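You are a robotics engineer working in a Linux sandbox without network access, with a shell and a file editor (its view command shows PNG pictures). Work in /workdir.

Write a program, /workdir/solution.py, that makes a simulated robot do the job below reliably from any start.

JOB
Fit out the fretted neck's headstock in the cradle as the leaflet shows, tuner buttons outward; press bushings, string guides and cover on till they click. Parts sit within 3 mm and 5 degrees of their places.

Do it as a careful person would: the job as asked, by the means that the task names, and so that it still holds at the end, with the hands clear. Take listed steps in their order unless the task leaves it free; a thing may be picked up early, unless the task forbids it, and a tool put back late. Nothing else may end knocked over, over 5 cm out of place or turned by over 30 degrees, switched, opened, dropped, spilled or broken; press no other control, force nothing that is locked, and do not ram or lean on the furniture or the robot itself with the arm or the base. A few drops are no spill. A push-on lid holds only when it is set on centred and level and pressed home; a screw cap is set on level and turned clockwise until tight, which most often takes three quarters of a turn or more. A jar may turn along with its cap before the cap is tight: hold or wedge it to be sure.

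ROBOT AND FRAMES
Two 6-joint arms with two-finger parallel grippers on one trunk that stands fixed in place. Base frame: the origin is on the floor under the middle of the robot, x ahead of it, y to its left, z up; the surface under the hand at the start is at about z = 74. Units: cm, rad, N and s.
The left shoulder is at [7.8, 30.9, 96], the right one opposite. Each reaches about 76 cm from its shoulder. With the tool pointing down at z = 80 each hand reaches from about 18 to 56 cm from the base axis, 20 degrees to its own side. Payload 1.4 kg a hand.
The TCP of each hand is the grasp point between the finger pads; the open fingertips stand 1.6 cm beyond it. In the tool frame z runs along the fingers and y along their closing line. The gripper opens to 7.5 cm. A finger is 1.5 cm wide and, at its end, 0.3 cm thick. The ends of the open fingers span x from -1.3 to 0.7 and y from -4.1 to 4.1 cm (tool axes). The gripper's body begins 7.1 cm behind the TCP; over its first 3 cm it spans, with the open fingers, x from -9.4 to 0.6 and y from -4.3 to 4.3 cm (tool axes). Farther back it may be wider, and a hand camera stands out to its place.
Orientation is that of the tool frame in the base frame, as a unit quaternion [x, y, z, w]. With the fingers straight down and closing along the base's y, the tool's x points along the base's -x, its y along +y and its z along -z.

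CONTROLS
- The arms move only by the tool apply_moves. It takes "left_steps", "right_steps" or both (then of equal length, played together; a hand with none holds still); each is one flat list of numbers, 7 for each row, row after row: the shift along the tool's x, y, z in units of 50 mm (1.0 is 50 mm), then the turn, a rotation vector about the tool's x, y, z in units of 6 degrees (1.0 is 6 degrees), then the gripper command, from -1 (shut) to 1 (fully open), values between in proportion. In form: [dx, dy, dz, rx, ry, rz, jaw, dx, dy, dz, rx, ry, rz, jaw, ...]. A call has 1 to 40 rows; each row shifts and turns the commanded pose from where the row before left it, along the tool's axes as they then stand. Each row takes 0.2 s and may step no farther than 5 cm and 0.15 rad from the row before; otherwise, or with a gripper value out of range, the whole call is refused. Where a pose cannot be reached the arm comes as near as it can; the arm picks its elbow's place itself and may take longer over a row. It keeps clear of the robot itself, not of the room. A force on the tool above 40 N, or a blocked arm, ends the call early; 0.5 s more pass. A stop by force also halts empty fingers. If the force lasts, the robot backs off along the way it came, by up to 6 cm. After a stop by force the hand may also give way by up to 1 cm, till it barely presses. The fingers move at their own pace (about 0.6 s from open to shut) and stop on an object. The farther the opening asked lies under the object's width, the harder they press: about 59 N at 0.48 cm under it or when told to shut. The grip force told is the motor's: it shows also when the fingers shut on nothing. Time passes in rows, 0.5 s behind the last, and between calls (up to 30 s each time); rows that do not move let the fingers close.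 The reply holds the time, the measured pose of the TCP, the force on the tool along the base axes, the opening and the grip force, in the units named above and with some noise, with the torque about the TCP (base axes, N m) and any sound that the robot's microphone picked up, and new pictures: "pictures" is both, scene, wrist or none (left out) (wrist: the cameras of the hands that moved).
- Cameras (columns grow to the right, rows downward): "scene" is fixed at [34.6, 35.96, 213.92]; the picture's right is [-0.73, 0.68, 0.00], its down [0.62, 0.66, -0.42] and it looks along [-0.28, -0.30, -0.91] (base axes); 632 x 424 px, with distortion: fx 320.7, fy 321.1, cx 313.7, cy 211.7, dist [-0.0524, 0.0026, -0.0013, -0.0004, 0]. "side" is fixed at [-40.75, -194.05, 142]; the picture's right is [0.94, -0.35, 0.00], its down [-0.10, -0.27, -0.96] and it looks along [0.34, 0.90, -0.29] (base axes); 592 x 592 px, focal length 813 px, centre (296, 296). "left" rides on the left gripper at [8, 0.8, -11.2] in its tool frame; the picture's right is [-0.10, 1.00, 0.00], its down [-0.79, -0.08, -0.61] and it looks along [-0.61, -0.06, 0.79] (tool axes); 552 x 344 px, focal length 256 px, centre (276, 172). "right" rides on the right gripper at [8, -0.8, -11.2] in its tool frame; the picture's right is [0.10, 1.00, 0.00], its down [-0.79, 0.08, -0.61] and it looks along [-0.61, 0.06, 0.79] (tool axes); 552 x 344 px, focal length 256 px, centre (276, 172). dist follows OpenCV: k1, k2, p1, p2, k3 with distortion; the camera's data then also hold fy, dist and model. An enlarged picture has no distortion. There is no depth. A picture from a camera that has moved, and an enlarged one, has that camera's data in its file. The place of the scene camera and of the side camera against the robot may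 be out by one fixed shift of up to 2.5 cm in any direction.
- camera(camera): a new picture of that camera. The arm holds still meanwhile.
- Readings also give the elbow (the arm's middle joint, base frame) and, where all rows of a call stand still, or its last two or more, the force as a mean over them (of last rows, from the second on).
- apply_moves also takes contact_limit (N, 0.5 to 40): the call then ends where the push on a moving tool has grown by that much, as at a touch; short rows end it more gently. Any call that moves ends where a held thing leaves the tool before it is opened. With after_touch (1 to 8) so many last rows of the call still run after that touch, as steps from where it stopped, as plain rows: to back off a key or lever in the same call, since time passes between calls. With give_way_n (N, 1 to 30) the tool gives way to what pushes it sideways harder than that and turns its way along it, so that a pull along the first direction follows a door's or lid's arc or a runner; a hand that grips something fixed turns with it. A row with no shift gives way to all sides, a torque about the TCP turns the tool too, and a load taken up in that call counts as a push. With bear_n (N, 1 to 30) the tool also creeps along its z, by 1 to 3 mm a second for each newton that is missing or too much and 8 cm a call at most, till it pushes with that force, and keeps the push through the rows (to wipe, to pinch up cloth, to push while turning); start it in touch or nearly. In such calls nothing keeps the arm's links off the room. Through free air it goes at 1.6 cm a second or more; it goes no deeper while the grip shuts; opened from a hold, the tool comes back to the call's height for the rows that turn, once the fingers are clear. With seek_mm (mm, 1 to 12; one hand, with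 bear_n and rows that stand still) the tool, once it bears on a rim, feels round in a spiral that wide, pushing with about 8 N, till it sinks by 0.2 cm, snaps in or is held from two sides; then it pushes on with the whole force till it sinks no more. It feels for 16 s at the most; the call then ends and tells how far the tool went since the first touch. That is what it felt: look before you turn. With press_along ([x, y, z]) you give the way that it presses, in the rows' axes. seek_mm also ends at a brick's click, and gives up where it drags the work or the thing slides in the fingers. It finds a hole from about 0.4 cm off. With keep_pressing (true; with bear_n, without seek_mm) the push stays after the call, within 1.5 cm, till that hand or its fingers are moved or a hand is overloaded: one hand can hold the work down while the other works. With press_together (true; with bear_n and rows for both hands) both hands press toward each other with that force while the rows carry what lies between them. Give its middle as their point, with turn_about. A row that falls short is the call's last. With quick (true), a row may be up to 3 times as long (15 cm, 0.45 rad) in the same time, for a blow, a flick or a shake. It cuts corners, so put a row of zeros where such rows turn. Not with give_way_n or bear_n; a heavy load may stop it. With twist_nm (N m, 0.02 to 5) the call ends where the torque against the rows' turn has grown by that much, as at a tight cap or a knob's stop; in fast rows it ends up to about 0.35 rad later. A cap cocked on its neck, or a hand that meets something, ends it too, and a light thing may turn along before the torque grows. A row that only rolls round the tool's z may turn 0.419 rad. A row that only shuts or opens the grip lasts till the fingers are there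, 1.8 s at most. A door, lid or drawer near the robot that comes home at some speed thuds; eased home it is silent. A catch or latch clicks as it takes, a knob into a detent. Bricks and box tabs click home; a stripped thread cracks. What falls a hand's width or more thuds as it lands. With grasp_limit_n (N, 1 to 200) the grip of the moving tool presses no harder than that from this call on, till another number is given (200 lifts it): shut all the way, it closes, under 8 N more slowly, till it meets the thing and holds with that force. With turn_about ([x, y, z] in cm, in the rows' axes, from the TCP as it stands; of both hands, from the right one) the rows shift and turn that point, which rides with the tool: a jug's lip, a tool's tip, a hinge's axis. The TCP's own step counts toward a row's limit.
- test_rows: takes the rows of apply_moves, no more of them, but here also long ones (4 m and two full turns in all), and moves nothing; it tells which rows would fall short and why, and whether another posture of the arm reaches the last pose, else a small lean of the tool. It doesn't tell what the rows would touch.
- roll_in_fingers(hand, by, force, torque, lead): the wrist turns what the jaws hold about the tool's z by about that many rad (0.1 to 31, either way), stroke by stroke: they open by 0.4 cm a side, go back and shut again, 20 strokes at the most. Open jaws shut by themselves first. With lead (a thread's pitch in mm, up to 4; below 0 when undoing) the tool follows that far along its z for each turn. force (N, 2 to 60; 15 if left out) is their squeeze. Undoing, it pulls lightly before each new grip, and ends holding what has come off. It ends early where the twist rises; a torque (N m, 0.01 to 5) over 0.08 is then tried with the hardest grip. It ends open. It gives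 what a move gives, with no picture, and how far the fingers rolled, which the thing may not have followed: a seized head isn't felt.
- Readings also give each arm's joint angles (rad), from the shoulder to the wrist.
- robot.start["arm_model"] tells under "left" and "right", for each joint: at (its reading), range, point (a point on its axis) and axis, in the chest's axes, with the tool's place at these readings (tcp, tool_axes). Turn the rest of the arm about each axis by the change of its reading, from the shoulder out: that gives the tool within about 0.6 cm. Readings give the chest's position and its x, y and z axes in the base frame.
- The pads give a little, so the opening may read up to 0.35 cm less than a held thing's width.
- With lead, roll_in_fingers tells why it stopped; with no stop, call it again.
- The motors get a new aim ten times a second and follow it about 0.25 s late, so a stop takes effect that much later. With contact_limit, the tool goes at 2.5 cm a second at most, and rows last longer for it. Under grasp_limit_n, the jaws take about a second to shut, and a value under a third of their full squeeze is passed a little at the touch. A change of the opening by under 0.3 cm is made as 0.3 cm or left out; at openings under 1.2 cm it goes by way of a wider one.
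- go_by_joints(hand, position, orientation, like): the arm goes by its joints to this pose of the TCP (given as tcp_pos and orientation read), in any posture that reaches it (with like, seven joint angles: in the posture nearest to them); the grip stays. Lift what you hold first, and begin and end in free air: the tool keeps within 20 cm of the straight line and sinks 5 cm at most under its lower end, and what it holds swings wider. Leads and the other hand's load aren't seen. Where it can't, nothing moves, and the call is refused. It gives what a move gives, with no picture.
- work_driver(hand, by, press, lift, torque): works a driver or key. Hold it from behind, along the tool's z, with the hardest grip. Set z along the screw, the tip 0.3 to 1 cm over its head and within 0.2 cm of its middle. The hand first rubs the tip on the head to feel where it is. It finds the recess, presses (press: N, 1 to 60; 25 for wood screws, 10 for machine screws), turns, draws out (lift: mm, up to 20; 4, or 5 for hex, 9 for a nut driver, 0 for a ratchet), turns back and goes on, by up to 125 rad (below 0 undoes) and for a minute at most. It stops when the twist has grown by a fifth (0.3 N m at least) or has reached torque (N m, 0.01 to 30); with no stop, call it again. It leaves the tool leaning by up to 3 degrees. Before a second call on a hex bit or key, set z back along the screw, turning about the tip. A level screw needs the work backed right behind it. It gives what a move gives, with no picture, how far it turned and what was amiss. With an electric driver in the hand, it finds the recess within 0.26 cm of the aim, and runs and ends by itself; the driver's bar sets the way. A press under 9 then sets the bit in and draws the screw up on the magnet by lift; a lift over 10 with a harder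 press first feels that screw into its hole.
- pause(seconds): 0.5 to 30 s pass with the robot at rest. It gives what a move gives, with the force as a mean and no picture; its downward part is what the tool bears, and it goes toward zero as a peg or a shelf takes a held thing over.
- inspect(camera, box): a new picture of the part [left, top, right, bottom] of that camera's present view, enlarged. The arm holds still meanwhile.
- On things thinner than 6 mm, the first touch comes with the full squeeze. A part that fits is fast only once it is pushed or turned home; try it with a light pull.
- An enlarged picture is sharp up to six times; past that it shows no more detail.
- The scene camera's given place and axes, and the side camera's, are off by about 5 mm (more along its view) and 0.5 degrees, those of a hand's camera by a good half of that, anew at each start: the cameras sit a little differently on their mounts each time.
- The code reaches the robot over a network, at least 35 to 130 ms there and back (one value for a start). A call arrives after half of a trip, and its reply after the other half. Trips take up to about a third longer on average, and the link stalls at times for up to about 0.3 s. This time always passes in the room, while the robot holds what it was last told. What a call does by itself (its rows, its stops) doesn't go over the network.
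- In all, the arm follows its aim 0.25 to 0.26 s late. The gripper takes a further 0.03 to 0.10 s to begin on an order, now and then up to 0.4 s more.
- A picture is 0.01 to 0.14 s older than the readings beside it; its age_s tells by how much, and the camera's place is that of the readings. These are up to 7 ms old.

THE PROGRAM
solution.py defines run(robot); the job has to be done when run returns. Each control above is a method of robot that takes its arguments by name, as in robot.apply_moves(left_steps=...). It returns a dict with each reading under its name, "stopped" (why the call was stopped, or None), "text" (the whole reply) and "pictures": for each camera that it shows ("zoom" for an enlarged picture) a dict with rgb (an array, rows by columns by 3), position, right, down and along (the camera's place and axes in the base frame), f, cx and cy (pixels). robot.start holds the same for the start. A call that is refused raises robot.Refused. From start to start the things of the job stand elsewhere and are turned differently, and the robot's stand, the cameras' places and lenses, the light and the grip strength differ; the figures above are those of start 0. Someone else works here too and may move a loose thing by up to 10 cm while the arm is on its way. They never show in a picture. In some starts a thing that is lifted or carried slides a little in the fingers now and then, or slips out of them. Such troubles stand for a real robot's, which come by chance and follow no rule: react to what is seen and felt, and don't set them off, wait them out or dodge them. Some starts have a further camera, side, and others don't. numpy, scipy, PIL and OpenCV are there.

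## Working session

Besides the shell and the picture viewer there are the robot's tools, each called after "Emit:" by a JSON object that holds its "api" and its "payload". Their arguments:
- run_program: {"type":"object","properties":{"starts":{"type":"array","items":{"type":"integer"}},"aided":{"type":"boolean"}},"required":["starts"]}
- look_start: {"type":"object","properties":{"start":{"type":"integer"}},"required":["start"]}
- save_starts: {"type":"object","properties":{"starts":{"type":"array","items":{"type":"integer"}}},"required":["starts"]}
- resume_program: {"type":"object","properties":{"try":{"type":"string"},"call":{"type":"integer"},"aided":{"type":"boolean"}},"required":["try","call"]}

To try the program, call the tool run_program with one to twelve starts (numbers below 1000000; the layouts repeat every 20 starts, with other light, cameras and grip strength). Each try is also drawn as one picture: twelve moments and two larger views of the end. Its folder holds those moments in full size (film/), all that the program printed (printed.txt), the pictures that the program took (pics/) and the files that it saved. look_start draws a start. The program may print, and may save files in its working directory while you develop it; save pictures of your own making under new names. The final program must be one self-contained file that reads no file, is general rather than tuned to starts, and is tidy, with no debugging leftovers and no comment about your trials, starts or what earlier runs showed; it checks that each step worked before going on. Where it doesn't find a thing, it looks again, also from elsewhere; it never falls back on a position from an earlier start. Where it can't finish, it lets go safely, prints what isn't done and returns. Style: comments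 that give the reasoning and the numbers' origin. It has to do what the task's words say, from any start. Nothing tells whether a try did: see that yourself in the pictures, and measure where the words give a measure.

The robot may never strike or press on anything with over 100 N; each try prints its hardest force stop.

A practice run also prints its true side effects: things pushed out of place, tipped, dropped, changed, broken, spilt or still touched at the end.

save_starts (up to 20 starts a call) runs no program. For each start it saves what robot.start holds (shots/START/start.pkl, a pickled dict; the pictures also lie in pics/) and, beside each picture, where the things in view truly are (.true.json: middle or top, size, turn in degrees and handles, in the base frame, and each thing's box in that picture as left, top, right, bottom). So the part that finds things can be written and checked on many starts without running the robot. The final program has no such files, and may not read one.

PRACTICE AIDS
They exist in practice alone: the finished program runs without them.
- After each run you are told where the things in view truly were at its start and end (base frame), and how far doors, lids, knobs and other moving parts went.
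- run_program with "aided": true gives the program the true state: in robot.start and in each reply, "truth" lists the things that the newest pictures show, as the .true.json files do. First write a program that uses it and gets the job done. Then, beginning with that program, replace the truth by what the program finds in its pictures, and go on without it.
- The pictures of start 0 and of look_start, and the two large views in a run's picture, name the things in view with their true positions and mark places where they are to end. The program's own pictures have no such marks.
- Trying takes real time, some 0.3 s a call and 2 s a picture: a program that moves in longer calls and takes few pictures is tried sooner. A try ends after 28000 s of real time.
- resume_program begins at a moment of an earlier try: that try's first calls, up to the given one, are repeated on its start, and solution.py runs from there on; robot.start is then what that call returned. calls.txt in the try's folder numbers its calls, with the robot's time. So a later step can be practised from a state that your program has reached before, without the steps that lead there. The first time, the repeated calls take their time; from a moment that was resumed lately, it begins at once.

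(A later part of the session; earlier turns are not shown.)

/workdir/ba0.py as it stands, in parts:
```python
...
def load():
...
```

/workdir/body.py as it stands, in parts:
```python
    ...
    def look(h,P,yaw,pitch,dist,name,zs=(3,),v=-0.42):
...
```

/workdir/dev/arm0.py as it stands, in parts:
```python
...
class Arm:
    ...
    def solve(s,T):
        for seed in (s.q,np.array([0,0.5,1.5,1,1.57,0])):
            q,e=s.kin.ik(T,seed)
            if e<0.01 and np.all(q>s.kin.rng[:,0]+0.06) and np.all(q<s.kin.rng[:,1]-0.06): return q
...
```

View /workdir/v/a.png

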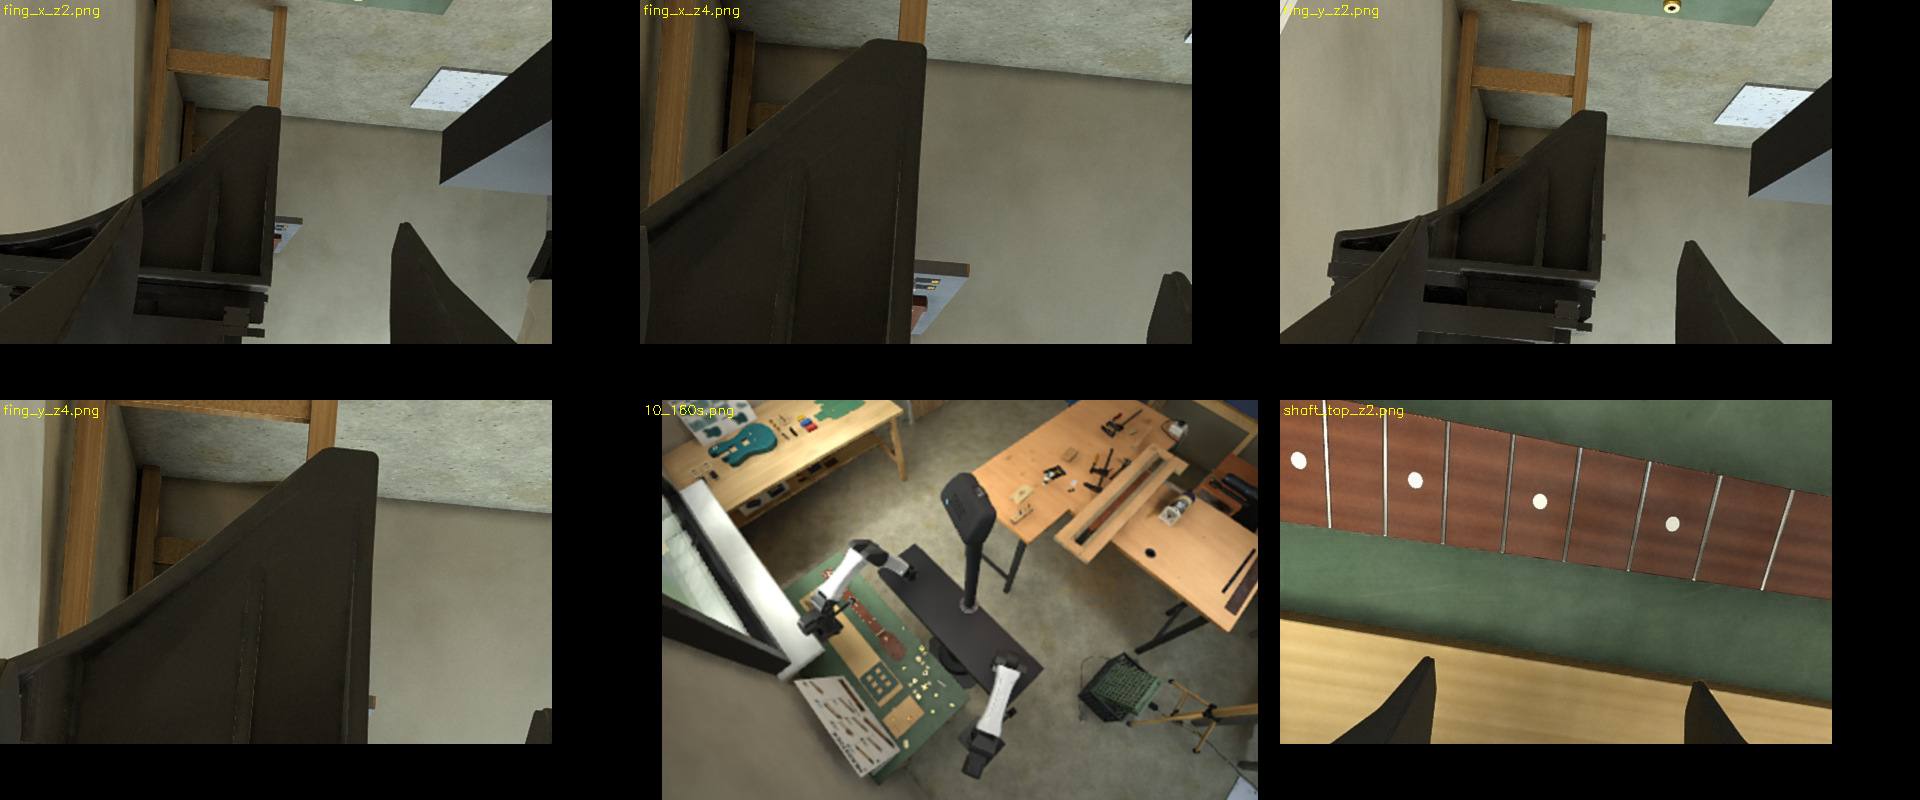

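View /workdir/v/b.png

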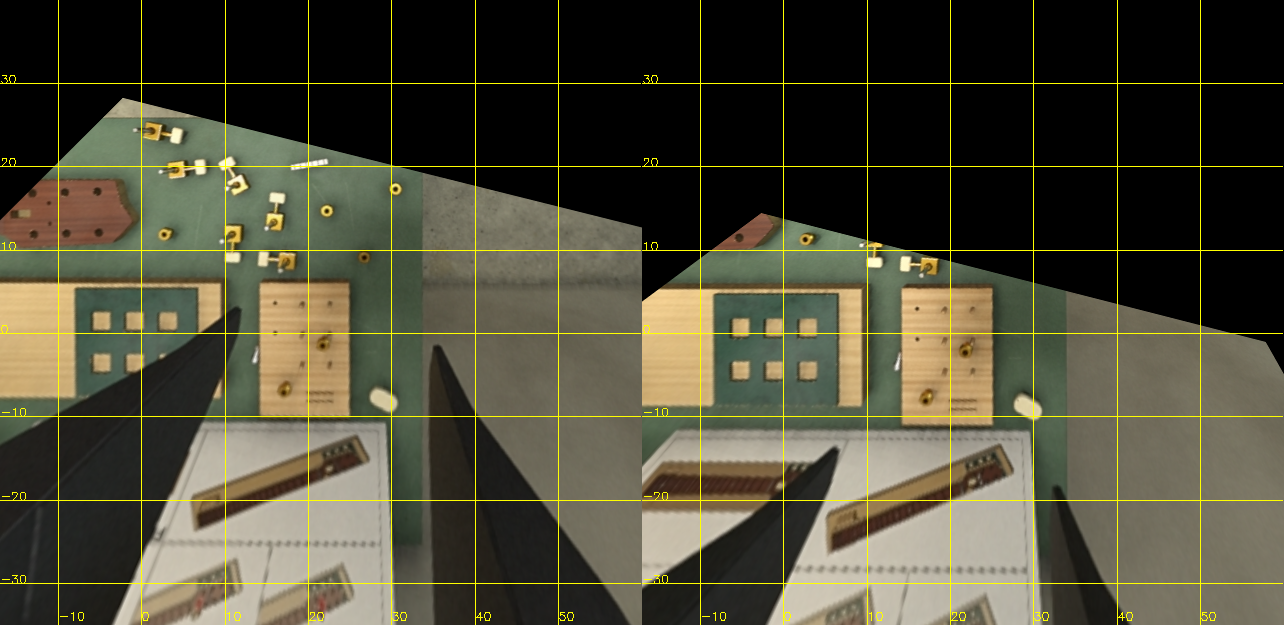

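```bash
cd /workdir && mkdir -p src && cat runs/012_start0/pics/0*_zoom.json | head -c 700; echo; python3 -c "
import pickle;d=pickle.load(open('runs/012_start0/log.pkl','rb'))[1]['guide_a_z6'][3];print({k:v for k,v in d.items() if k!='rgb'})"
cat > src/1_maths.py <<'E'
"""Fit out a guitar headstock: machine heads, neck, bushings, string guides, cover and nut.

The fits leave about half a millimetre, while the arms' readings are out by a centimetre.  So the
program keeps a model of the bench, fits it to the edges in the hand cameras' pictures, and learns
the arms' errors along with the places of the things in one Kalman filter.  One hand works; the
other watches from the side, which gives the depth that a single camera lacks.

Units are cm, rad and N.  Poses are 4 x 4 matrices; a twist is (shift, rotation vector).
"""
import functools
import re

import cv2
import numpy as np
from scipy.spatial import ConvexHull
from scipy.spatial.transform import Rotation

DEG = np.pi / 180
UP = np.array([0.0, 0.0, 1.0])
norm = np.linalg.norm


class Setback(Exception):
    """A step did not work; it can be tried again after a fresh look."""


# ------------------------------------------------------------------------------------ poses

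def rot(vector):
    return cv2.Rodrigues(np.asarray(vector, float))[0]


def unrot(R):
    return cv2.Rodrigues(R)[0].ravel()


def pose(R, p):
    T = np.eye(4)
    T[:3, :3], T[:3, 3] = R, p
    return T


def at(x, y, z, yaw=0.0):
    return pose(rot([0, 0, yaw]), [x, y, z])


def twist(x):
    return pose(rot(x[3:]), x[:3])


def untwist(T):
    return np.concatenate([T[:3, 3], unrot(T[:3, :3])])


def inv(T):
    return pose(T[:3, :3].T, -T[:3, :3].T @ T[:3, 3])


def apply(T, points):
    return np.asarray(points, float) @ T[:3, :3].T + T[:3, 3]


def raised(T, height):
    return pose(T[:3, :3], T[:3, 3] + height * UP)


def adjoint(T):
    """Matrix that carries a twist from the frame T into T's parent frame."""
    x, y, z = T[:3, 3]
    A = np.zeros((6, 6))
    A[:3, :3] = A[3:, 3:] = T[:3, :3]
    A[:3, 3:] = np.array([[0, -z, y], [z, 0, -x], [-y, x, 0]]) @ T[:3, :3]
    return A


def unit(v):
    return v / max(norm(v), 1e-9)


def angle(a, b):
    return np.arccos(np.clip(unit(a) @ unit(b), -1, 1))


def bearing(v):
    return np.arctan2(v[1], v[0])


def swing(a, b):
    """Shortest rotation that takes direction a to direction b."""
    axis = np.cross(a, b)
    if norm(axis) < 1e-6:
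        axis = np.cross(a, [1, 0, 0] if abs(unit(a)[0]) < 0.9 else [0, 1, 0])
    return rot(unit(axis) * angle(a, b))


def tool_axes(yaw, pitch):
    """Fingers down, leaning by pitch toward the heading yaw; the camera trails behind them."""
    return rot([0, 0, yaw]) @ rot([0, -pitch, 0]) @ np.diag([-1.0, 1.0, -1.0])

E
cat > src/2_shapes.py <<'E'

# ----------------------------------------------------------------------------------- shapes

class Solid:
    """A convex body.  If it has a finish, its outline is looked for in pictures."""

    def __init__(self, corners, finish=None):
        self.corners, self.finish = np.asarray(corners, float), finish
        planes = ConvexHull(self.corners).equations
        planes = planes[np.unique(planes.round(3), axis=0, return_index=True)[1]]
        self.normals, self.offsets = planes[:, :3], planes[:, 3]
        self.middle = (self.corners.min(0) + self.corners.max(0)) / 2
        self.radius = norm(self.corners - self.middle, axis=1).max()

    def distance(self, points):
        """Never more than the true distance; negative inside."""
        return (points @ self.normals.T + self.offsets).max(1)

    def hides(self, points, eye, grow):
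        """Which points have this body, grown by that much, between them and the eye."""
        hidden = np.zeros(len(points), bool)
        rays, toward = points - eye, self.middle - eye
        miss = toward @ toward - (rays @ toward) ** 2 / (rays * rays).sum(1)
        near = np.flatnonzero(miss < (self.radius + abs(grow)) ** 2)
        if len(near):
            start = points[near] @ self.normals.T + self.offsets - grow
            slope = self.normals @ eye + self.offsets - grow - start
            cross = -start / np.where(slope == 0, 1e-12, slope)
            enter = np.where(slope < 0, cross, 0).max(1, initial=0)
            hidden[near] = enter < np.where(slope >= 0, cross, 1).min(1, initial=1)
        return hidden

    def skin(self):
        """Points along the edges, close enough that no finger slips between them."""
        step = np.clip(self.radius / 5, 0.25, 2.0)
        faces = self.corners[ConvexHull(self.corners).simplices]
        ends = np.concatenate([faces[:, [0, 1]], faces[:, [1, 2]], faces[:, [2, 0]]])
        points = np.vstack([np.linspace(a, b, 2 + int(norm(b - a) / step)) for a, b in ends])
        return points[np.unique((points / step).round(), axis=0, return_index=True)[1]]


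class Shape:
    """Convex solids, and the creases on them that show as edges (n x 2 x 3)."""

    def __init__(self, solids, creases=()):
        self.solids = list(solids)
        ends = np.concatenate([np.zeros((0, 2, 3)), *creases]).reshape(-1, 3)
        self.creases = np.arange(len(ends)).reshape(-1, 2)
        self.corners = np.vstack([ends] + [s.corners for s in self.solids])
        self.middle = (self.corners.min(0) + self.corners.max(0)) / 2
        self.radius = norm(self.corners - self.middle, axis=1).max()

    @functools.cached_property
    def skin(self):
        return np.vstack([s.skin() for s in self.solids])

    def distance(self, points, limit):
        """Least distance of the points from this shape, up to the limit."""
        for solid in self.solids:
            near = points[((points - solid.middle) ** 2).sum(1) < (solid.radius + max(limit, 0)) ** 2]
            if len(near):
                limit = min(limit, solid.distance(near).min())
        return limit


def gap(a, pose_a, b, pose_b, limit):
    """Room between two shapes, up to the limit."""
    T = inv(pose_b) @ pose_a
    if norm(apply(T, a.middle) - b.middle) > a.radius + b.radius + limit:
        return limit
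    limit = b.distance(apply(T, a.skin), limit)
    return a.distance(apply(inv(T), b.skin), limit)


def ring(radius, z, x=0.0, y=0.0, sides=24):
    a = np.arange(sides) * 2 * np.pi / sides
    return np.c_[x + radius * np.cos(a), y + radius * np.sin(a), np.full(sides, z)]


def lathe(*profile, sides=24):
    return np.vstack([ring(r, z, sides=sides) for r, z in profile])


def box(xs, ys, zs, rounding=0.0):
    corners = np.array([[x, y, z] for x in xs for y in ys for z in zs], float)
    if not rounding:
        return corners
    octant = np.array([[1, 0, 0], [0, 1, 0], [0, 0, 1], [1, 1, 0], [1, 0, 1], [0, 1, 1], [1, 1, 1]])
    octant = octant / norm(octant, axis=1)[:, None] - 1
    return np.vstack([c + rounding * octant * np.sign(c - corners.mean(0)) for c in corners])


def level(outline, z):
    return np.c_[np.asarray(outline, float), np.full(len(outline), z)]


def oblong(xs, ys, z):
    return level([(xs[0], ys[0]), (xs[1], ys[0]), (xs[1], ys[1]), (xs[0], ys[1])], z)


def line(points):
    points = np.asarray(points, float)
    return np.stack([points[:-1], points[1:]], 1)


def loop(points):
    return line(np.vstack([points, points[:1]]))


def span(middle, half):
    return middle - half, middle + half


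# All sizes below are measured from close-up pictures of the parts.  The frames of the cradle and
# of the neck have their origin under the middle pair of posts, with x toward the headstock's tip.
BENCH_Z = 74.0
PITCH, ROW = 3.8, 2.4
POSTS = [(i * PITCH, j * ROW) for j in (-1, 1) for i in (-1, 0, 1)]

BOARD_TOP, BOARD_HALF, BOARD_END, BOARD_LENGTH = 1.8, 6.6, 9.7, 69.0
PLATE_TOP, PLATE_BACK, PLATE_FRONT, PLATE_HALF, POCKET_HALF = 2.3, -6.9, 7.2, 6.2, 1.06
SADDLE_BACK, SADDLE_FRONT, SADDLE_GAP, SADDLE_HALF, SADDLE_TOP = -55.2, -49.3, 2.85, 4.4, 4.25
TUNER_HALF, TUNER_HEIGHT = 1.0, 1.1


def cradle_shape():
    board_x, board_y = (BOARD_END - BOARD_LENGTH, BOARD_END), span(0, BOARD_HALF)
    plate_x, plate_y, plate_z = (PLATE_BACK, PLATE_FRONT), span(0, PLATE_HALF), (BOARD_TOP, PLATE_TOP)
    saddle_x, floor = (SADDLE_BACK, SADDLE_FRONT), BOARD_TOP + TUNER_HEIGHT
    # The plate is a lattice of bars round the pockets, so that their floors count as seen.
    cuts_x = np.r_[PLATE_BACK, np.ravel([span(i * PITCH, POCKET_HALF) for i in (-1, 0, 1)]), PLATE_FRONT]
    cuts_y = np.r_[-PLATE_HALF, span(-ROW, POCKET_HALF), span(ROW, POCKET_HALF), PLATE_HALF]
    solids = [box(board_x, board_y, (0, BOARD_TOP)), box(saddle_x, span(0, SADDLE_GAP), (BOARD_TOP, floor))]
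    solids += [box(xs, plate_y, plate_z) for xs in cuts_x.reshape(-1, 2)]
    solids += [box(plate_x, ys, plate_z) for ys in cuts_y.reshape(-1, 2)]
    creases = [loop(oblong(span(x, POCKET_HALF), span(y, POCKET_HALF), z)) for x, y in POSTS for z in plate_z]
    creases += [loop(oblong(plate_x, plate_y, z)) for z in plate_z]
    creases += [loop(oblong(board_x, board_y, BOARD_TOP)), loop(oblong(saddle_x, span(0, SADDLE_GAP), floor))]
    for side in (-1, 1):
        inner, lip, outer = side * SADDLE_GAP, side * (SADDLE_GAP + 0.5), side * SADDLE_HALF
        solids.append(np.vstack([box(saddle_x, (inner, outer), (BOARD_TOP, SADDLE_TOP - 0.5)),
                                 oblong(saddle_x, (lip, outer), SADDLE_TOP)]))
        creases += [loop(oblong(saddle_x, (lip, outer), SADDLE_TOP)),
                    loop(oblong(saddle_x, (inner, outer), BOARD_TOP))]
    return Shape(map(Solid, solids), creases)


BLOCK_X, BLOCK_Y, BLOCK_TOP = 19.2, -1.4, 1.35        # its usual place by the cradle
BLOCK_HALF_X, BLOCK_HALF_Y = 5.2, 7.8
PEG_X, PEG_STEP_X, PEG_Y, PEG_STEP_Y, PEG_RADIUS, PEG_TOP = -0.1, 3.2, 5.55, 3.45, 0.24, 2.3
RAIL_X, RAIL_Y, RAIL_HALF, RAIL_GAP, RAIL_TOP = 1.75, -5.25, 1.55, 0.5, 1.6


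def block_shape():
    xs, ys = span(0, BLOCK_HALF_X), span(0, BLOCK_HALF_Y)
    peg = lathe((PEG_RADIUS, BLOCK_TOP), (PEG_RADIUS, PEG_TOP - 0.1), (PEG_RADIUS / 2, PEG_TOP), sides=12)
    solids = [Solid(box(xs, ys, (0, BLOCK_TOP)))]
    solids += [Solid(peg + [PEG_X + i * PEG_STEP_X, PEG_Y - j * PEG_STEP_Y, 0], 'wood')
               for i in (0, 1) for j in (0, 1, 2)]
    solids += [Solid(box(span(RAIL_X, RAIL_HALF), span(y, 0.12), (BLOCK_TOP, RAIL_TOP)), 'wood')
               for y in span(RAIL_Y, RAIL_GAP)]
    holes = [loop(ring(0.25, BLOCK_TOP, PEG_X - PEG_STEP_X, PEG_Y - j * PEG_STEP_Y, 12)) for j in (0, 1)]
    return Shape(solids, [loop(oblong(xs, ys, BLOCK_TOP))] + holes)


HEAD_TOP, HOLE_RADIUS = 1.3, 0.5
GUIDE_X, GUIDE_Y, GUIDE_HOLE = -1.9, 1.2, 0.23
RECESS_X, RECESS_HALF_X, RECESS_HALF_Y = -5.3, 1.15, 0.48
RAMP_FOOT, RAMP_KNEE, RAMP_TOP = -7.85, -9.15, 2.35
SLOT_X, SLOT_HALF, SLOT_FLOOR = -9.95, 0.35, 1.8
FRETBOARD_TOP, NECK_HALF, HEEL_X, HEEL_HALF = 2.4, 2.15, -56.2, 2.75
HEAD_OUTLINE = [(-7.5, 2.3), (-5.66, 3.98), (5.89, 3.71), (6.53, 1.0), (7.88, -1.21), (5.32, -3.67),
                (-5.66, -3.98), (-7.5, -2.3)]


def neck_shape():
    across, (back, front) = span(0, NECK_HALF), span(SLOT_X, SLOT_HALF)
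    board = [(back, NECK_HALF), (HEEL_X, HEEL_HALF), (HEEL_X, -HEEL_HALF), (back, -NECK_HALF)]
    solids = [np.vstack([level(HEAD_OUTLINE, 0), level(HEAD_OUTLINE, HEAD_TOP)]),
              np.vstack([box((front, RAMP_FOOT), across, (0, HEAD_TOP)), oblong((front, RAMP_KNEE), across, RAMP_TOP)]),
              box((back, front), across, (0, SLOT_FLOOR)),
              np.vstack([level(board, 0.8), level(board, FRETBOARD_TOP)]),
              box((HEEL_X, HEEL_X + 8), span(0, HEEL_HALF - 0.1), (0, 0.8))]
    creases = [loop(ring(HOLE_RADIUS, HEAD_TOP, x, y)) for x, y in POSTS]
    creases += [loop(ring(GUIDE_HOLE, HEAD_TOP, GUIDE_X, y, 16)) for y in span(0, GUIDE_Y)]
    creases += [loop(oblong(span(RECESS_X, RECESS_HALF_X), span(0, RECESS_HALF_Y), HEAD_TOP)),
                line(level(HEAD_OUTLINE, HEAD_TOP)), loop(level(board, FRETBOARD_TOP)),
                loop(oblong((front, RAMP_KNEE), across, RAMP_TOP))]
    creases += [line([(x, -NECK_HALF, z), (x, NECK_HALF, z)])
                for x, z in ((back, SLOT_FLOOR), (front, SLOT_FLOOR), (RAMP_FOOT, HEAD_TOP))]
    return Shape(map(Solid, solids), creases)


COLLAR_RADIUS, COLLAR_TOP, POST_RADIUS, POST_KNEE, POST_TIP, POST_TOP = 0.45, 1.45, 0.3, 3.55, 0.2, 3.8
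SHAFT_RADIUS, SHAFT_Z, BUTTON_HALF, BUTTON_NEAR, BUTTON_FAR, BUTTON_THICK = 0.21, 0.72, 0.9, 2.2, 3.4, 0.3


def tuner_shape():
    """A machine head: origin under the post, button toward +y."""
    shaft = lathe((SHAFT_RADIUS, TUNER_HALF - 0.05), (SHAFT_RADIUS, BUTTON_NEAR + 0.1), sides=12)
    return Shape([
        Solid(box(span(0, TUNER_HALF), span(0, TUNER_HALF), (0, TUNER_HEIGHT), 0.12), 'gold'),
        Solid(lathe((COLLAR_RADIUS, TUNER_HEIGHT - 0.05), (COLLAR_RADIUS, COLLAR_TOP - 0.1),
                    (POST_RADIUS, COLLAR_TOP), sides=16), 'gold'),
        Solid(lathe((POST_RADIUS, COLLAR_TOP - 0.05), (POST_RADIUS, POST_KNEE), (POST_TIP, POST_TOP)), 'steel'),
        Solid(shaft[:, [0, 2, 1]] + SHAFT_Z * UP, 'gold'),
        Solid(box(span(0, BUTTON_HALF), (BUTTON_NEAR, BUTTON_FAR), span(SHAFT_Z, BUTTON_THICK), 0.25), 'pale')])


SLEEVE_RADIUS, SLEEVE_TOP, FLANGE_RADIUS, FLANGE_KNEE = 0.45, 0.75, 0.75, 1.05
BUSHING_RIM, BUSHING_TOP, BORE_RADIUS = 0.62, 1.2, 0.33


def bushing_shape():
    return Shape([Solid(lathe((SLEEVE_RADIUS, 0), (SLEEVE_RADIUS, SLEEVE_TOP + 0.05)), 'gold'),
                  Solid(lathe((FLANGE_RADIUS, SLEEVE_TOP), (FLANGE_RADIUS, FLANGE_KNEE),
                              (BUSHING_RIM, BUSHING_TOP), sides=32), 'gold')],
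                 [loop(ring(BORE_RADIUS, z)) for z in (0, BUSHING_TOP)] + [loop(ring(BUSHING_RIM, BUSHING_TOP))])


PIN_RADIUS, PIN_TOP, STEP_RADIUS, STEP_TOP = 0.19, 0.75, 0.39, 1.05
KNOB_RADIUS, KNOB_KNEE, KNOB_RIM, KNOB_TOP = 0.59, 1.55, 0.45, 1.72


def guide_shape():
    return Shape([Solid(lathe((PIN_RADIUS / 2, 0), (PIN_RADIUS, 0.15), (PIN_RADIUS, PIN_TOP + 0.05), sides=16), 'steel'),
                  Solid(lathe((STEP_RADIUS, PIN_TOP), (STEP_RADIUS, STEP_TOP + 0.05)), 'steel'),
                  Solid(lathe((KNOB_RADIUS, STEP_TOP), (KNOB_RADIUS, KNOB_KNEE), (KNOB_RIM, KNOB_TOP), sides=32), 'steel')],
                 [loop(ring(KNOB_RIM, KNOB_TOP)), loop(ring(KNOB_RADIUS, KNOB_KNEE))])


TAB_HALF_X, TAB_HALF_Y, TAB_TOP, COVER_HALF_X, COVER_HALF_Y, COVER_TOP = 1.08, 0.4, 0.67, 1.7, 0.95, 1.2


def cover_shape():
    layers = []
    for inset, z in ((0, TAB_TOP), (0, COVER_TOP - 0.17), (0.05, COVER_TOP - 0.05), (0.17, COVER_TOP)):
        disc = ring(COVER_HALF_Y - inset, z, sides=32)
        layers += [disc[disc[:, 0] * side > -0.01] + [side * (COVER_HALF_X - COVER_HALF_Y), 0, 0] for side in (-1, 1)]
    return Shape([Solid(box(span(0, TAB_HALF_X), span(0, TAB_HALF_Y), (0, TAB_TOP + 0.05), 0.05), 'pale'),
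                  Solid(np.vstack(layers), 'pale')])


NUT_HALF_X, NUT_HALF_Y, NUT_TOP, GROOVE_STEP = 0.3, 2.15, 1.15, 0.7


def nut_shape():
    return Shape([Solid(box(span(0, NUT_HALF_X), span(0, NUT_HALF_Y), (0, NUT_TOP), 0.06), 'pale')])


# A finger's cross-sections from the tip back: tool z, x of the front and back edges, thickness.
FINGER = [(1.6, 0.6, -0.45, 0.25), (0.0, 0.62, -1.9, 0.6), (-2.0, 0.64, -3.8, 1.2), (-4.5, 0.64, -6.6, 2.2),
          (-7.1, 0.64, -9.4, 3.0)]
TIP_Z, TIP_FRONT, TIP_BACK = FINGER[0][:3]


def finger_shape(side):
    """One finger, with its pad in the plane y = 0."""
    cuts = np.array([oblong((back, front), (0, side * thick), z) for z, front, back, thick in FINGER])
    creases = [loop(cuts[0])] + [line(cuts[:3, corner]) for corner in (0, 2, 3)]
    return Shape([Solid(cuts[i:i + 2].reshape(-1, 3)) for i in range(len(cuts) - 1)], creases)


def rest_on_hull(shape, balance):
    """The ways a shape can lie on a flat top: its poses, with the point of balance over the origin."""
    hull = ConvexHull(shape.corners)
    found = []
    for plane in sorted(hull.equations, key=lambda e: -(e[:3] @ balance + e[3])):
        T = pose(swing(plane[:3], -UP), [0, 0, -plane[3]])
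        T[:2, 3] -= apply(T, balance)[:2]
        corners = apply(T, shape.corners)
        feet = corners[corners[:, 2] < 0.01, :2]
        try:
            steady = ConvexHull(feet).equations[:, 2].max() < -0.1
        except Exception:
            continue
        if steady and all(angle(T[2, :3], other[2, :3]) > 8 * DEG for other in found):
            found.append(T)
    return found


CRADLE, BLOCK, NECK = cradle_shape(), block_shape(), neck_shape()
FINGERS = {side: finger_shape(side) for side in (-1, 1)}
# The gripper's body, its motor and the camera on its stalk, each 0.6 cm larger than it is.
HAND_BODY = Shape(map(Solid, [box((-10, 1.2), span(0, 5.6), (-10.7, -6.6)), box((-8.2, -0.6), span(0, 3.8), (-18, -10)),
                              box((-1, 10.6), span(0, 2.6), (-14.5, -9.6))]))
# What stands round the cradle, in its frame, each 1 cm larger than it is: the window sill that
# overhangs the heel end, the leaflet on its stand, and the wall.
ROOM = Shape(map(Solid, [box((-75, -17.8), (-30, -6.2), (18.5, 25.5)),
                         np.vstack([oblong((-14.5, 30), (-30, -10), 0), oblong((-14.5, 30), (-30, -20), 30)]),
                         box((-75, 50), (-40, -24.5), (0, 60))]))
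BENCH_X, BENCH_Y = (-62.0, 33.7), (-10.8, 25.8)       # the part of the top that is open from above
# The robot's own platform and mast, in the base frame.
TRUNK = Shape(map(Solid, [box((-14, 13), span(0, 44), (80, 89.5)), box((-8, 3), span(0, 5), (89, 150))]))

E
cat > src/3_vision.py <<'E'

# ----------------------------------------------------------------------------------- vision

class View:
    """One picture, prepared for finding edges.  Poses here are in the camera's frame."""

    def __init__(self, picture):
        self.rgb = np.asarray(picture['rgb'], np.float32)
        self.f, self.centre = picture['f'], np.array([picture['cx'], picture['cy']]) - 0.5
        self.size = np.array(self.rgb.shape[1::-1])
        # Edges in brightness and in two colour differences, relative to the local brightness, so
        # that exposure and colour cast hardly matter.
        red, green, blue = cv2.split(cv2.GaussianBlur(self.rgb, (0, 0), 0.8))
        light = (red + green + blue) / 3
        scale = 1 / (cv2.GaussianBlur(light, (0, 0), 6) + 25)
        self.tensor = 0
        for layer in (light, 2 * (red - green), 1.5 * (green - blue)):
            gx, gy = (cv2.Sobel(layer, -1, i, 1 - i, scale=1 / 8) * scale for i in (1, 0))
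            self.tensor = self.tensor + cv2.merge([gx * gx, gx * gy, gy * gy])
        # Grain sets the strength below which an edge counts for little.
        grain = np.sqrt(np.median((self.tensor[::4, ::4, 0] + self.tensor[::4, ::4, 2])))
        self.soft = max(0.025, 2.5 * grain)
        self.coarse = {}

    def project(self, points):
        return points[..., :2] / np.maximum(points[..., 2:], 0.1) * self.f + self.centre

    def inside(self, pixels, border=4):
        return ((pixels >= border) & (pixels < self.size - border)).all(-1)

    def edges(self, shape, T, screens=(), step=4.0):
        """Visible points on a shape's edges (in its own frame), and their normals in the picture.

        Each screen is a shape, its pose and a margin."""
        corners = apply(T, shape.corners)
        flat = self.project(corners)
        pairs, first = [shape.creases], shape.creases.size
        for solid in shape.solids:
            last = first + len(solid.corners)
            if solid.finish and corners[first:last, 2].min() > 2:
                hull = first + cv2.convexHull(flat[first:last].astype(np.float32), returnPoints=False)[:, 0]
                pairs.append(np.c_[hull, np.roll(hull, -1)])
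            first = last
        pairs = np.concatenate(pairs)
        pairs = pairs[corners[pairs, 2].max(1) > 2.5]
        ends, depth = shape.corners[pairs], corners[pairs, 2]
        for i in (0, 1):                              # cut off what runs on behind the camera
            part = np.clip((2 - depth[:, i]) / np.maximum(depth[:, 1 - i] - depth[:, i], 1e-9), 0, 1)
            ends[:, i] += part[:, None] * (ends[:, 1 - i] - ends[:, i])
            depth[:, i] = np.maximum(depth[:, i], 2)
        run = np.diff(self.project(apply(T, ends)), axis=1)[:, 0]
        length = np.maximum(norm(run, axis=1), 1e-6)
        total = np.r_[0, np.cumsum(length)]
        along = np.arange(step / 2, total[-1], step)
        k = np.searchsorted(total, along) - 1
        part = (along - total[k]) / length[k]
        part = part * depth[k, 0] / (part * depth[k, 0] + (1 - part) * depth[k, 1])
        points = ends[k, 0] + part[:, None] * (ends[k, 1] - ends[k, 0])
        seen = np.flatnonzero(self.inside(self.project(apply(T, points))))
        for other, pose_other, margin in [(shape, T, -0.015), *screens]:
            back = inv(pose_other)
            local = apply(back @ T, points[seen])
            for solid in other.solids:
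                clear = ~solid.hides(local, back[:3, 3], margin)
                seen, local = seen[clear], local[clear]
        k = k[seen]
        return points[seen], np.c_[run[k, 1], -run[k, 0]] / length[k, None]

    def search(self, pixels, normals, reach):
        """How far along its normal each point has a like edge, and how clear that edge is (0 to 1)."""
        t = np.arange(-np.ceil(2 * reach + 2), np.ceil(2 * reach + 2) + 0.1, 0.5)
        probes = (pixels[:, None] + t[:, None] * normals[:, None]).astype(np.float32)
        g = cv2.remap(self.tensor, probes[..., 0], probes[..., 1], cv2.INTER_LINEAR)
        nx, ny = normals[:, :1], normals[:, 1:]
        e = np.sqrt(np.maximum((g[..., 0] - g[..., 2]) * (nx * nx - ny * ny) + 4 * g[..., 1] * nx * ny, 0))
        worth = np.zeros_like(e)
        worth[:, 1:-1] = (e[:, 1:-1] >= e[:, :-2]) & (e[:, 1:-1] > e[:, 2:])
        worth *= e / (e + self.soft) * np.exp(-0.5 * (t / reach) ** 2)
        i, k = np.arange(len(e)), np.clip(worth.argmax(1), 2, len(t) - 3)
        a, b, c = e[i, k - 2], e[i, k], e[i, k + 2]
        vertex = np.clip(0.5 * (a - c) / np.minimum(a - 2 * b + c, -1e-6), -0.5, 0.5)
        return t[k] + vertex, (worth[i, k] > 0) * b * b / (b * b + self.soft ** 2)

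    def votes(self, pixels, normals, cells, cell):
        """For each shift of up to so many cells, how many of the points meet an edge of their direction."""
        if cell not in self.coarse:
            maps = []
            for a in np.arange(8) * np.pi / 4:
                e = np.maximum(self.tensor @ np.float32([np.cos(a), 2 * np.sin(a), -np.cos(a)]), 0)
                e = cv2.dilate(e / (e + (1.5 * self.soft) ** 2), np.ones((cell | 1, cell | 1), np.uint8))
                e = self.shrink(e, cell)
                maps.append(e - 0.7 * cv2.blur(e, (15, 15)))
            self.coarse[cell] = np.array(maps)
        maps, width = self.coarse[cell], 2 * cells + 1
        direction = np.round(np.arctan2(normals[:, 1], normals[:, 0]) * 8 / np.pi).astype(int) % 8
        spots = ((pixels + 0.5) // cell).astype(int)
        low = spots.min(0) - cells
        window = self.crop(maps, low, spots.max(0) + cells + 1)
        shifts = np.lib.stride_tricks.sliding_window_view(window, (width, width), (1, 2))
        x, y = (spots - cells - low).T
        return shifts[direction, y, x].sum(0)

    def shrink(self, image, cell):
        w, h = self.size // cell
        return cv2.resize(image[:h * cell, :w * cell], (int(w), int(h)), interpolation=cv2.INTER_AREA)

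    @staticmethod
    def crop(maps, low, high):
        """The part of the maps between two corners (x, y), filled up with zeros."""
        out = np.zeros((len(maps), high[1] - low[1], high[0] - low[0]), np.float32)
        (x0, y0), (x1, y1) = np.maximum(low, 0), np.minimum(high, maps.shape[:0:-1])
        if x1 > x0 and y1 > y0:
            out[:, y0 - low[1]:y1 - low[1], x0 - low[0]:x1 - low[0]] = maps[:, y0:y1, x0:x1]
        return out

    def motion(self, T, points):
        """Pixels of the points, and how they move under a twist of the shape (n x 2 x 6)."""
        X = apply(T, points)
        slope = np.zeros((len(X), 2, 3))
        slope[:, 0, 0] = slope[:, 1, 1] = self.f / X[:, 2]
        slope[:, :, 2] = -self.f * X[:, :2] / X[:, 2:] ** 2
        slope = slope @ T[:3, :3]
        return self.project(X), np.concatenate([slope, np.cross(points[:, None], slope)], 2)


class Fit:
    """A shape brought onto a picture's edges, from an expected pose with a covariance of its twist."""

    def __init__(self, view, shape, expected, covariance, screens=()):
        self.view, self.shape, self.screens = view, shape, screens
        self.expected, self.covariance = expected, covariance
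        self.T, self.support, self.count = expected, 0.0, 0
        points, normals = view.edges(shape, expected, screens)
        if len(points) < 12:
            return
        self.slack = self.model_error(points)
        self.covariance = covariance + self.slack
        J = view.motion(expected, points)[1]
        spread = np.sqrt(np.einsum('nij,jk,nik->n', J, self.covariance, J).mean())
        reaches = [2.5, 2, 1.5, 1.2, 1.2]
        if spread > 2.5:
            cell = int(np.clip(spread / 7, 2, 6))
            self.T = self.sweep(points, normals, J, spread, cell)
            reaches = [2 * cell, 1.5 * cell, 1.5 * cell, cell + 1, 3] + reaches
        self.settle(reaches)

    def model_error(self, points):
        """Covariance for what no number of edge points averages out: shading, blur, size errors.

        A third of a pixel plus 0.1 mm sideways; turn and distance follow from that over the extent."""
        middle = points.mean(0)
        extent = max(np.sqrt(((points - middle) ** 2).sum(1).mean()), 0.3)
        eye = inv(self.expected)[:3, 3]
        distance = norm(middle - eye)
        blur = 0.01 + 0.3 * distance / self.view.f
        A = adjoint(pose(swing(UP, middle - eye), middle))
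        sigma = np.array([0.7, 0.7, distance / extent, 1.5 / extent, 1.5 / extent, 1 / extent]) * blur
        return (A * sigma ** 2) @ A.T

    def sweep(self, points, normals, J, spread, cell):
        """Best shift of the whole outline, tried for the likeliest changes of its form."""
        values, vectors = np.linalg.eigh(self.covariance)
        root = vectors * np.sqrt(np.maximum(values, 0))
        mean = J.mean(0) @ root
        _, sizes, modes = np.linalg.svd(((J @ root) - mean).reshape(-1, 6) / np.sqrt(len(J)), full_matrices=False)
        grids = [np.linspace(-2.2, 2.2, 2 * n + 1) if n else [0.0]
                 for n in np.minimum((1.2 * sizes[:3] / cell).astype(int), [4, 2, 1])]
        cells = int(min(3 * spread, 100) / cell) + 1
        shifts = np.stack(np.meshgrid(*[np.arange(-cells, cells + 1) * cell] * 2), -1)
        stiffness = np.linalg.inv(mean @ mean.T + cell ** 2 * np.eye(2))
        odds = np.einsum('...i,ij,...j', shifts, stiffness, shifts)
        best = (-np.inf, None)
        for amounts in np.stack(np.meshgrid(*grids), -1).reshape(-1, 3):
            moved = (J @ root - mean) @ (amounts @ modes[:3])
            pixels = self.view.project(apply(self.expected, points)) + moved
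            score = self.view.votes(pixels, normals, cells, cell) / len(points) - 0.004 * (odds + amounts @ amounts)
            if score.max() > best[0]:
                best = (score.max(), moved + shifts.reshape(-1, 2)[score.argmax()])
        goal, T = self.view.project(apply(self.expected, points)) + best[1], self.expected
        for _ in range(3):
            pixels, J = self.view.motion(T, points)
            J = J.reshape(-1, 6)
            T = self.step(T, J.T @ J * 0.1, J.T @ (goal - pixels).ravel() * 0.1)
        return T

    def step(self, T, information, pull):
        x = untwist(inv(self.expected) @ T)
        gain = np.linalg.solve(np.eye(6) + self.covariance @ information, self.covariance)
        return self.expected @ twist(gain @ (pull + information @ x))

    def settle(self, reaches):
        for i, reach in enumerate(reaches):
            if i in (0, len(reaches) - 4):
                points, normals = self.view.edges(self.shape, self.T, self.screens)
                if len(points) < 12:
                    return
            pixels, J = self.view.motion(self.T, points)
            offset, clear = self.view.search(pixels, normals, reach)
            J = np.einsum('ni,nij->nj', normals, J)
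            weight = clear / (1 + (offset / (0.7 * reach)) ** 2) ** 2
            self.information, self.pull = J.T @ (J * weight[:, None]), J.T @ (weight * offset)
            if i < len(reaches) - 1:
                self.T = self.step(self.T, self.information, self.pull)
        self.count = len(points)
        self.support = np.mean(clear * np.exp(-0.5 * (offset / 1.1) ** 2))
        x = untwist(inv(self.expected) @ self.T)
        self.surprise = np.sqrt(x @ np.linalg.solve(self.covariance, x))

E
```

```text
{"position": [22.83, -16.59, 94.87], "right": [-0.7612, 0.6477, 0.0306], "down": [0.5803, 0.6595, 0.478], "along": [0.2894, 0.3817, -0.8779], "f": 1534.0, "cx": 324.0, "cy": 885.7, "age_s": 0.029}{"position": [21.64, -13.17, 94.52], "right": [0.6218, 0.7832, 0.0083], "down": [0.6494, -0.5214, 0.5537], "along": [0.4379, -0.3388, -0.8327], "f": 1534.0, "cx": 298.2, "cy": 866.5, "age_s": 0.018}{"position": [32.35, -20.19, 96.73], "right": [-0.1269, 0.9919, 0.008], "down": [0.8885, 0.11, 0.4453], "along": [0.4409, 0.0636, -0.8953], "f": 1278.3, "cx": 291.0, "cy": 752.5, "age_s": 0.022}{"position": [26.76, -31.34, 91.69], "right": [-0.9026, 0.428, -0.0455], "down": [0.1635, 0.4387, 0.8836], "alon
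{'position': array([ 22.83, -16.59,  94.87]), 'right': array([-0.7612,  0.6477,  0.0306]), 'down': array([0.5803, 0.6595, 0.478 ]), 'along': array([ 0.2894,  0.3817, -0.8779]), 'f': 1534.0, 'cx': 324.0, 'cy': 885.7, 'age_s': 0.029}
```

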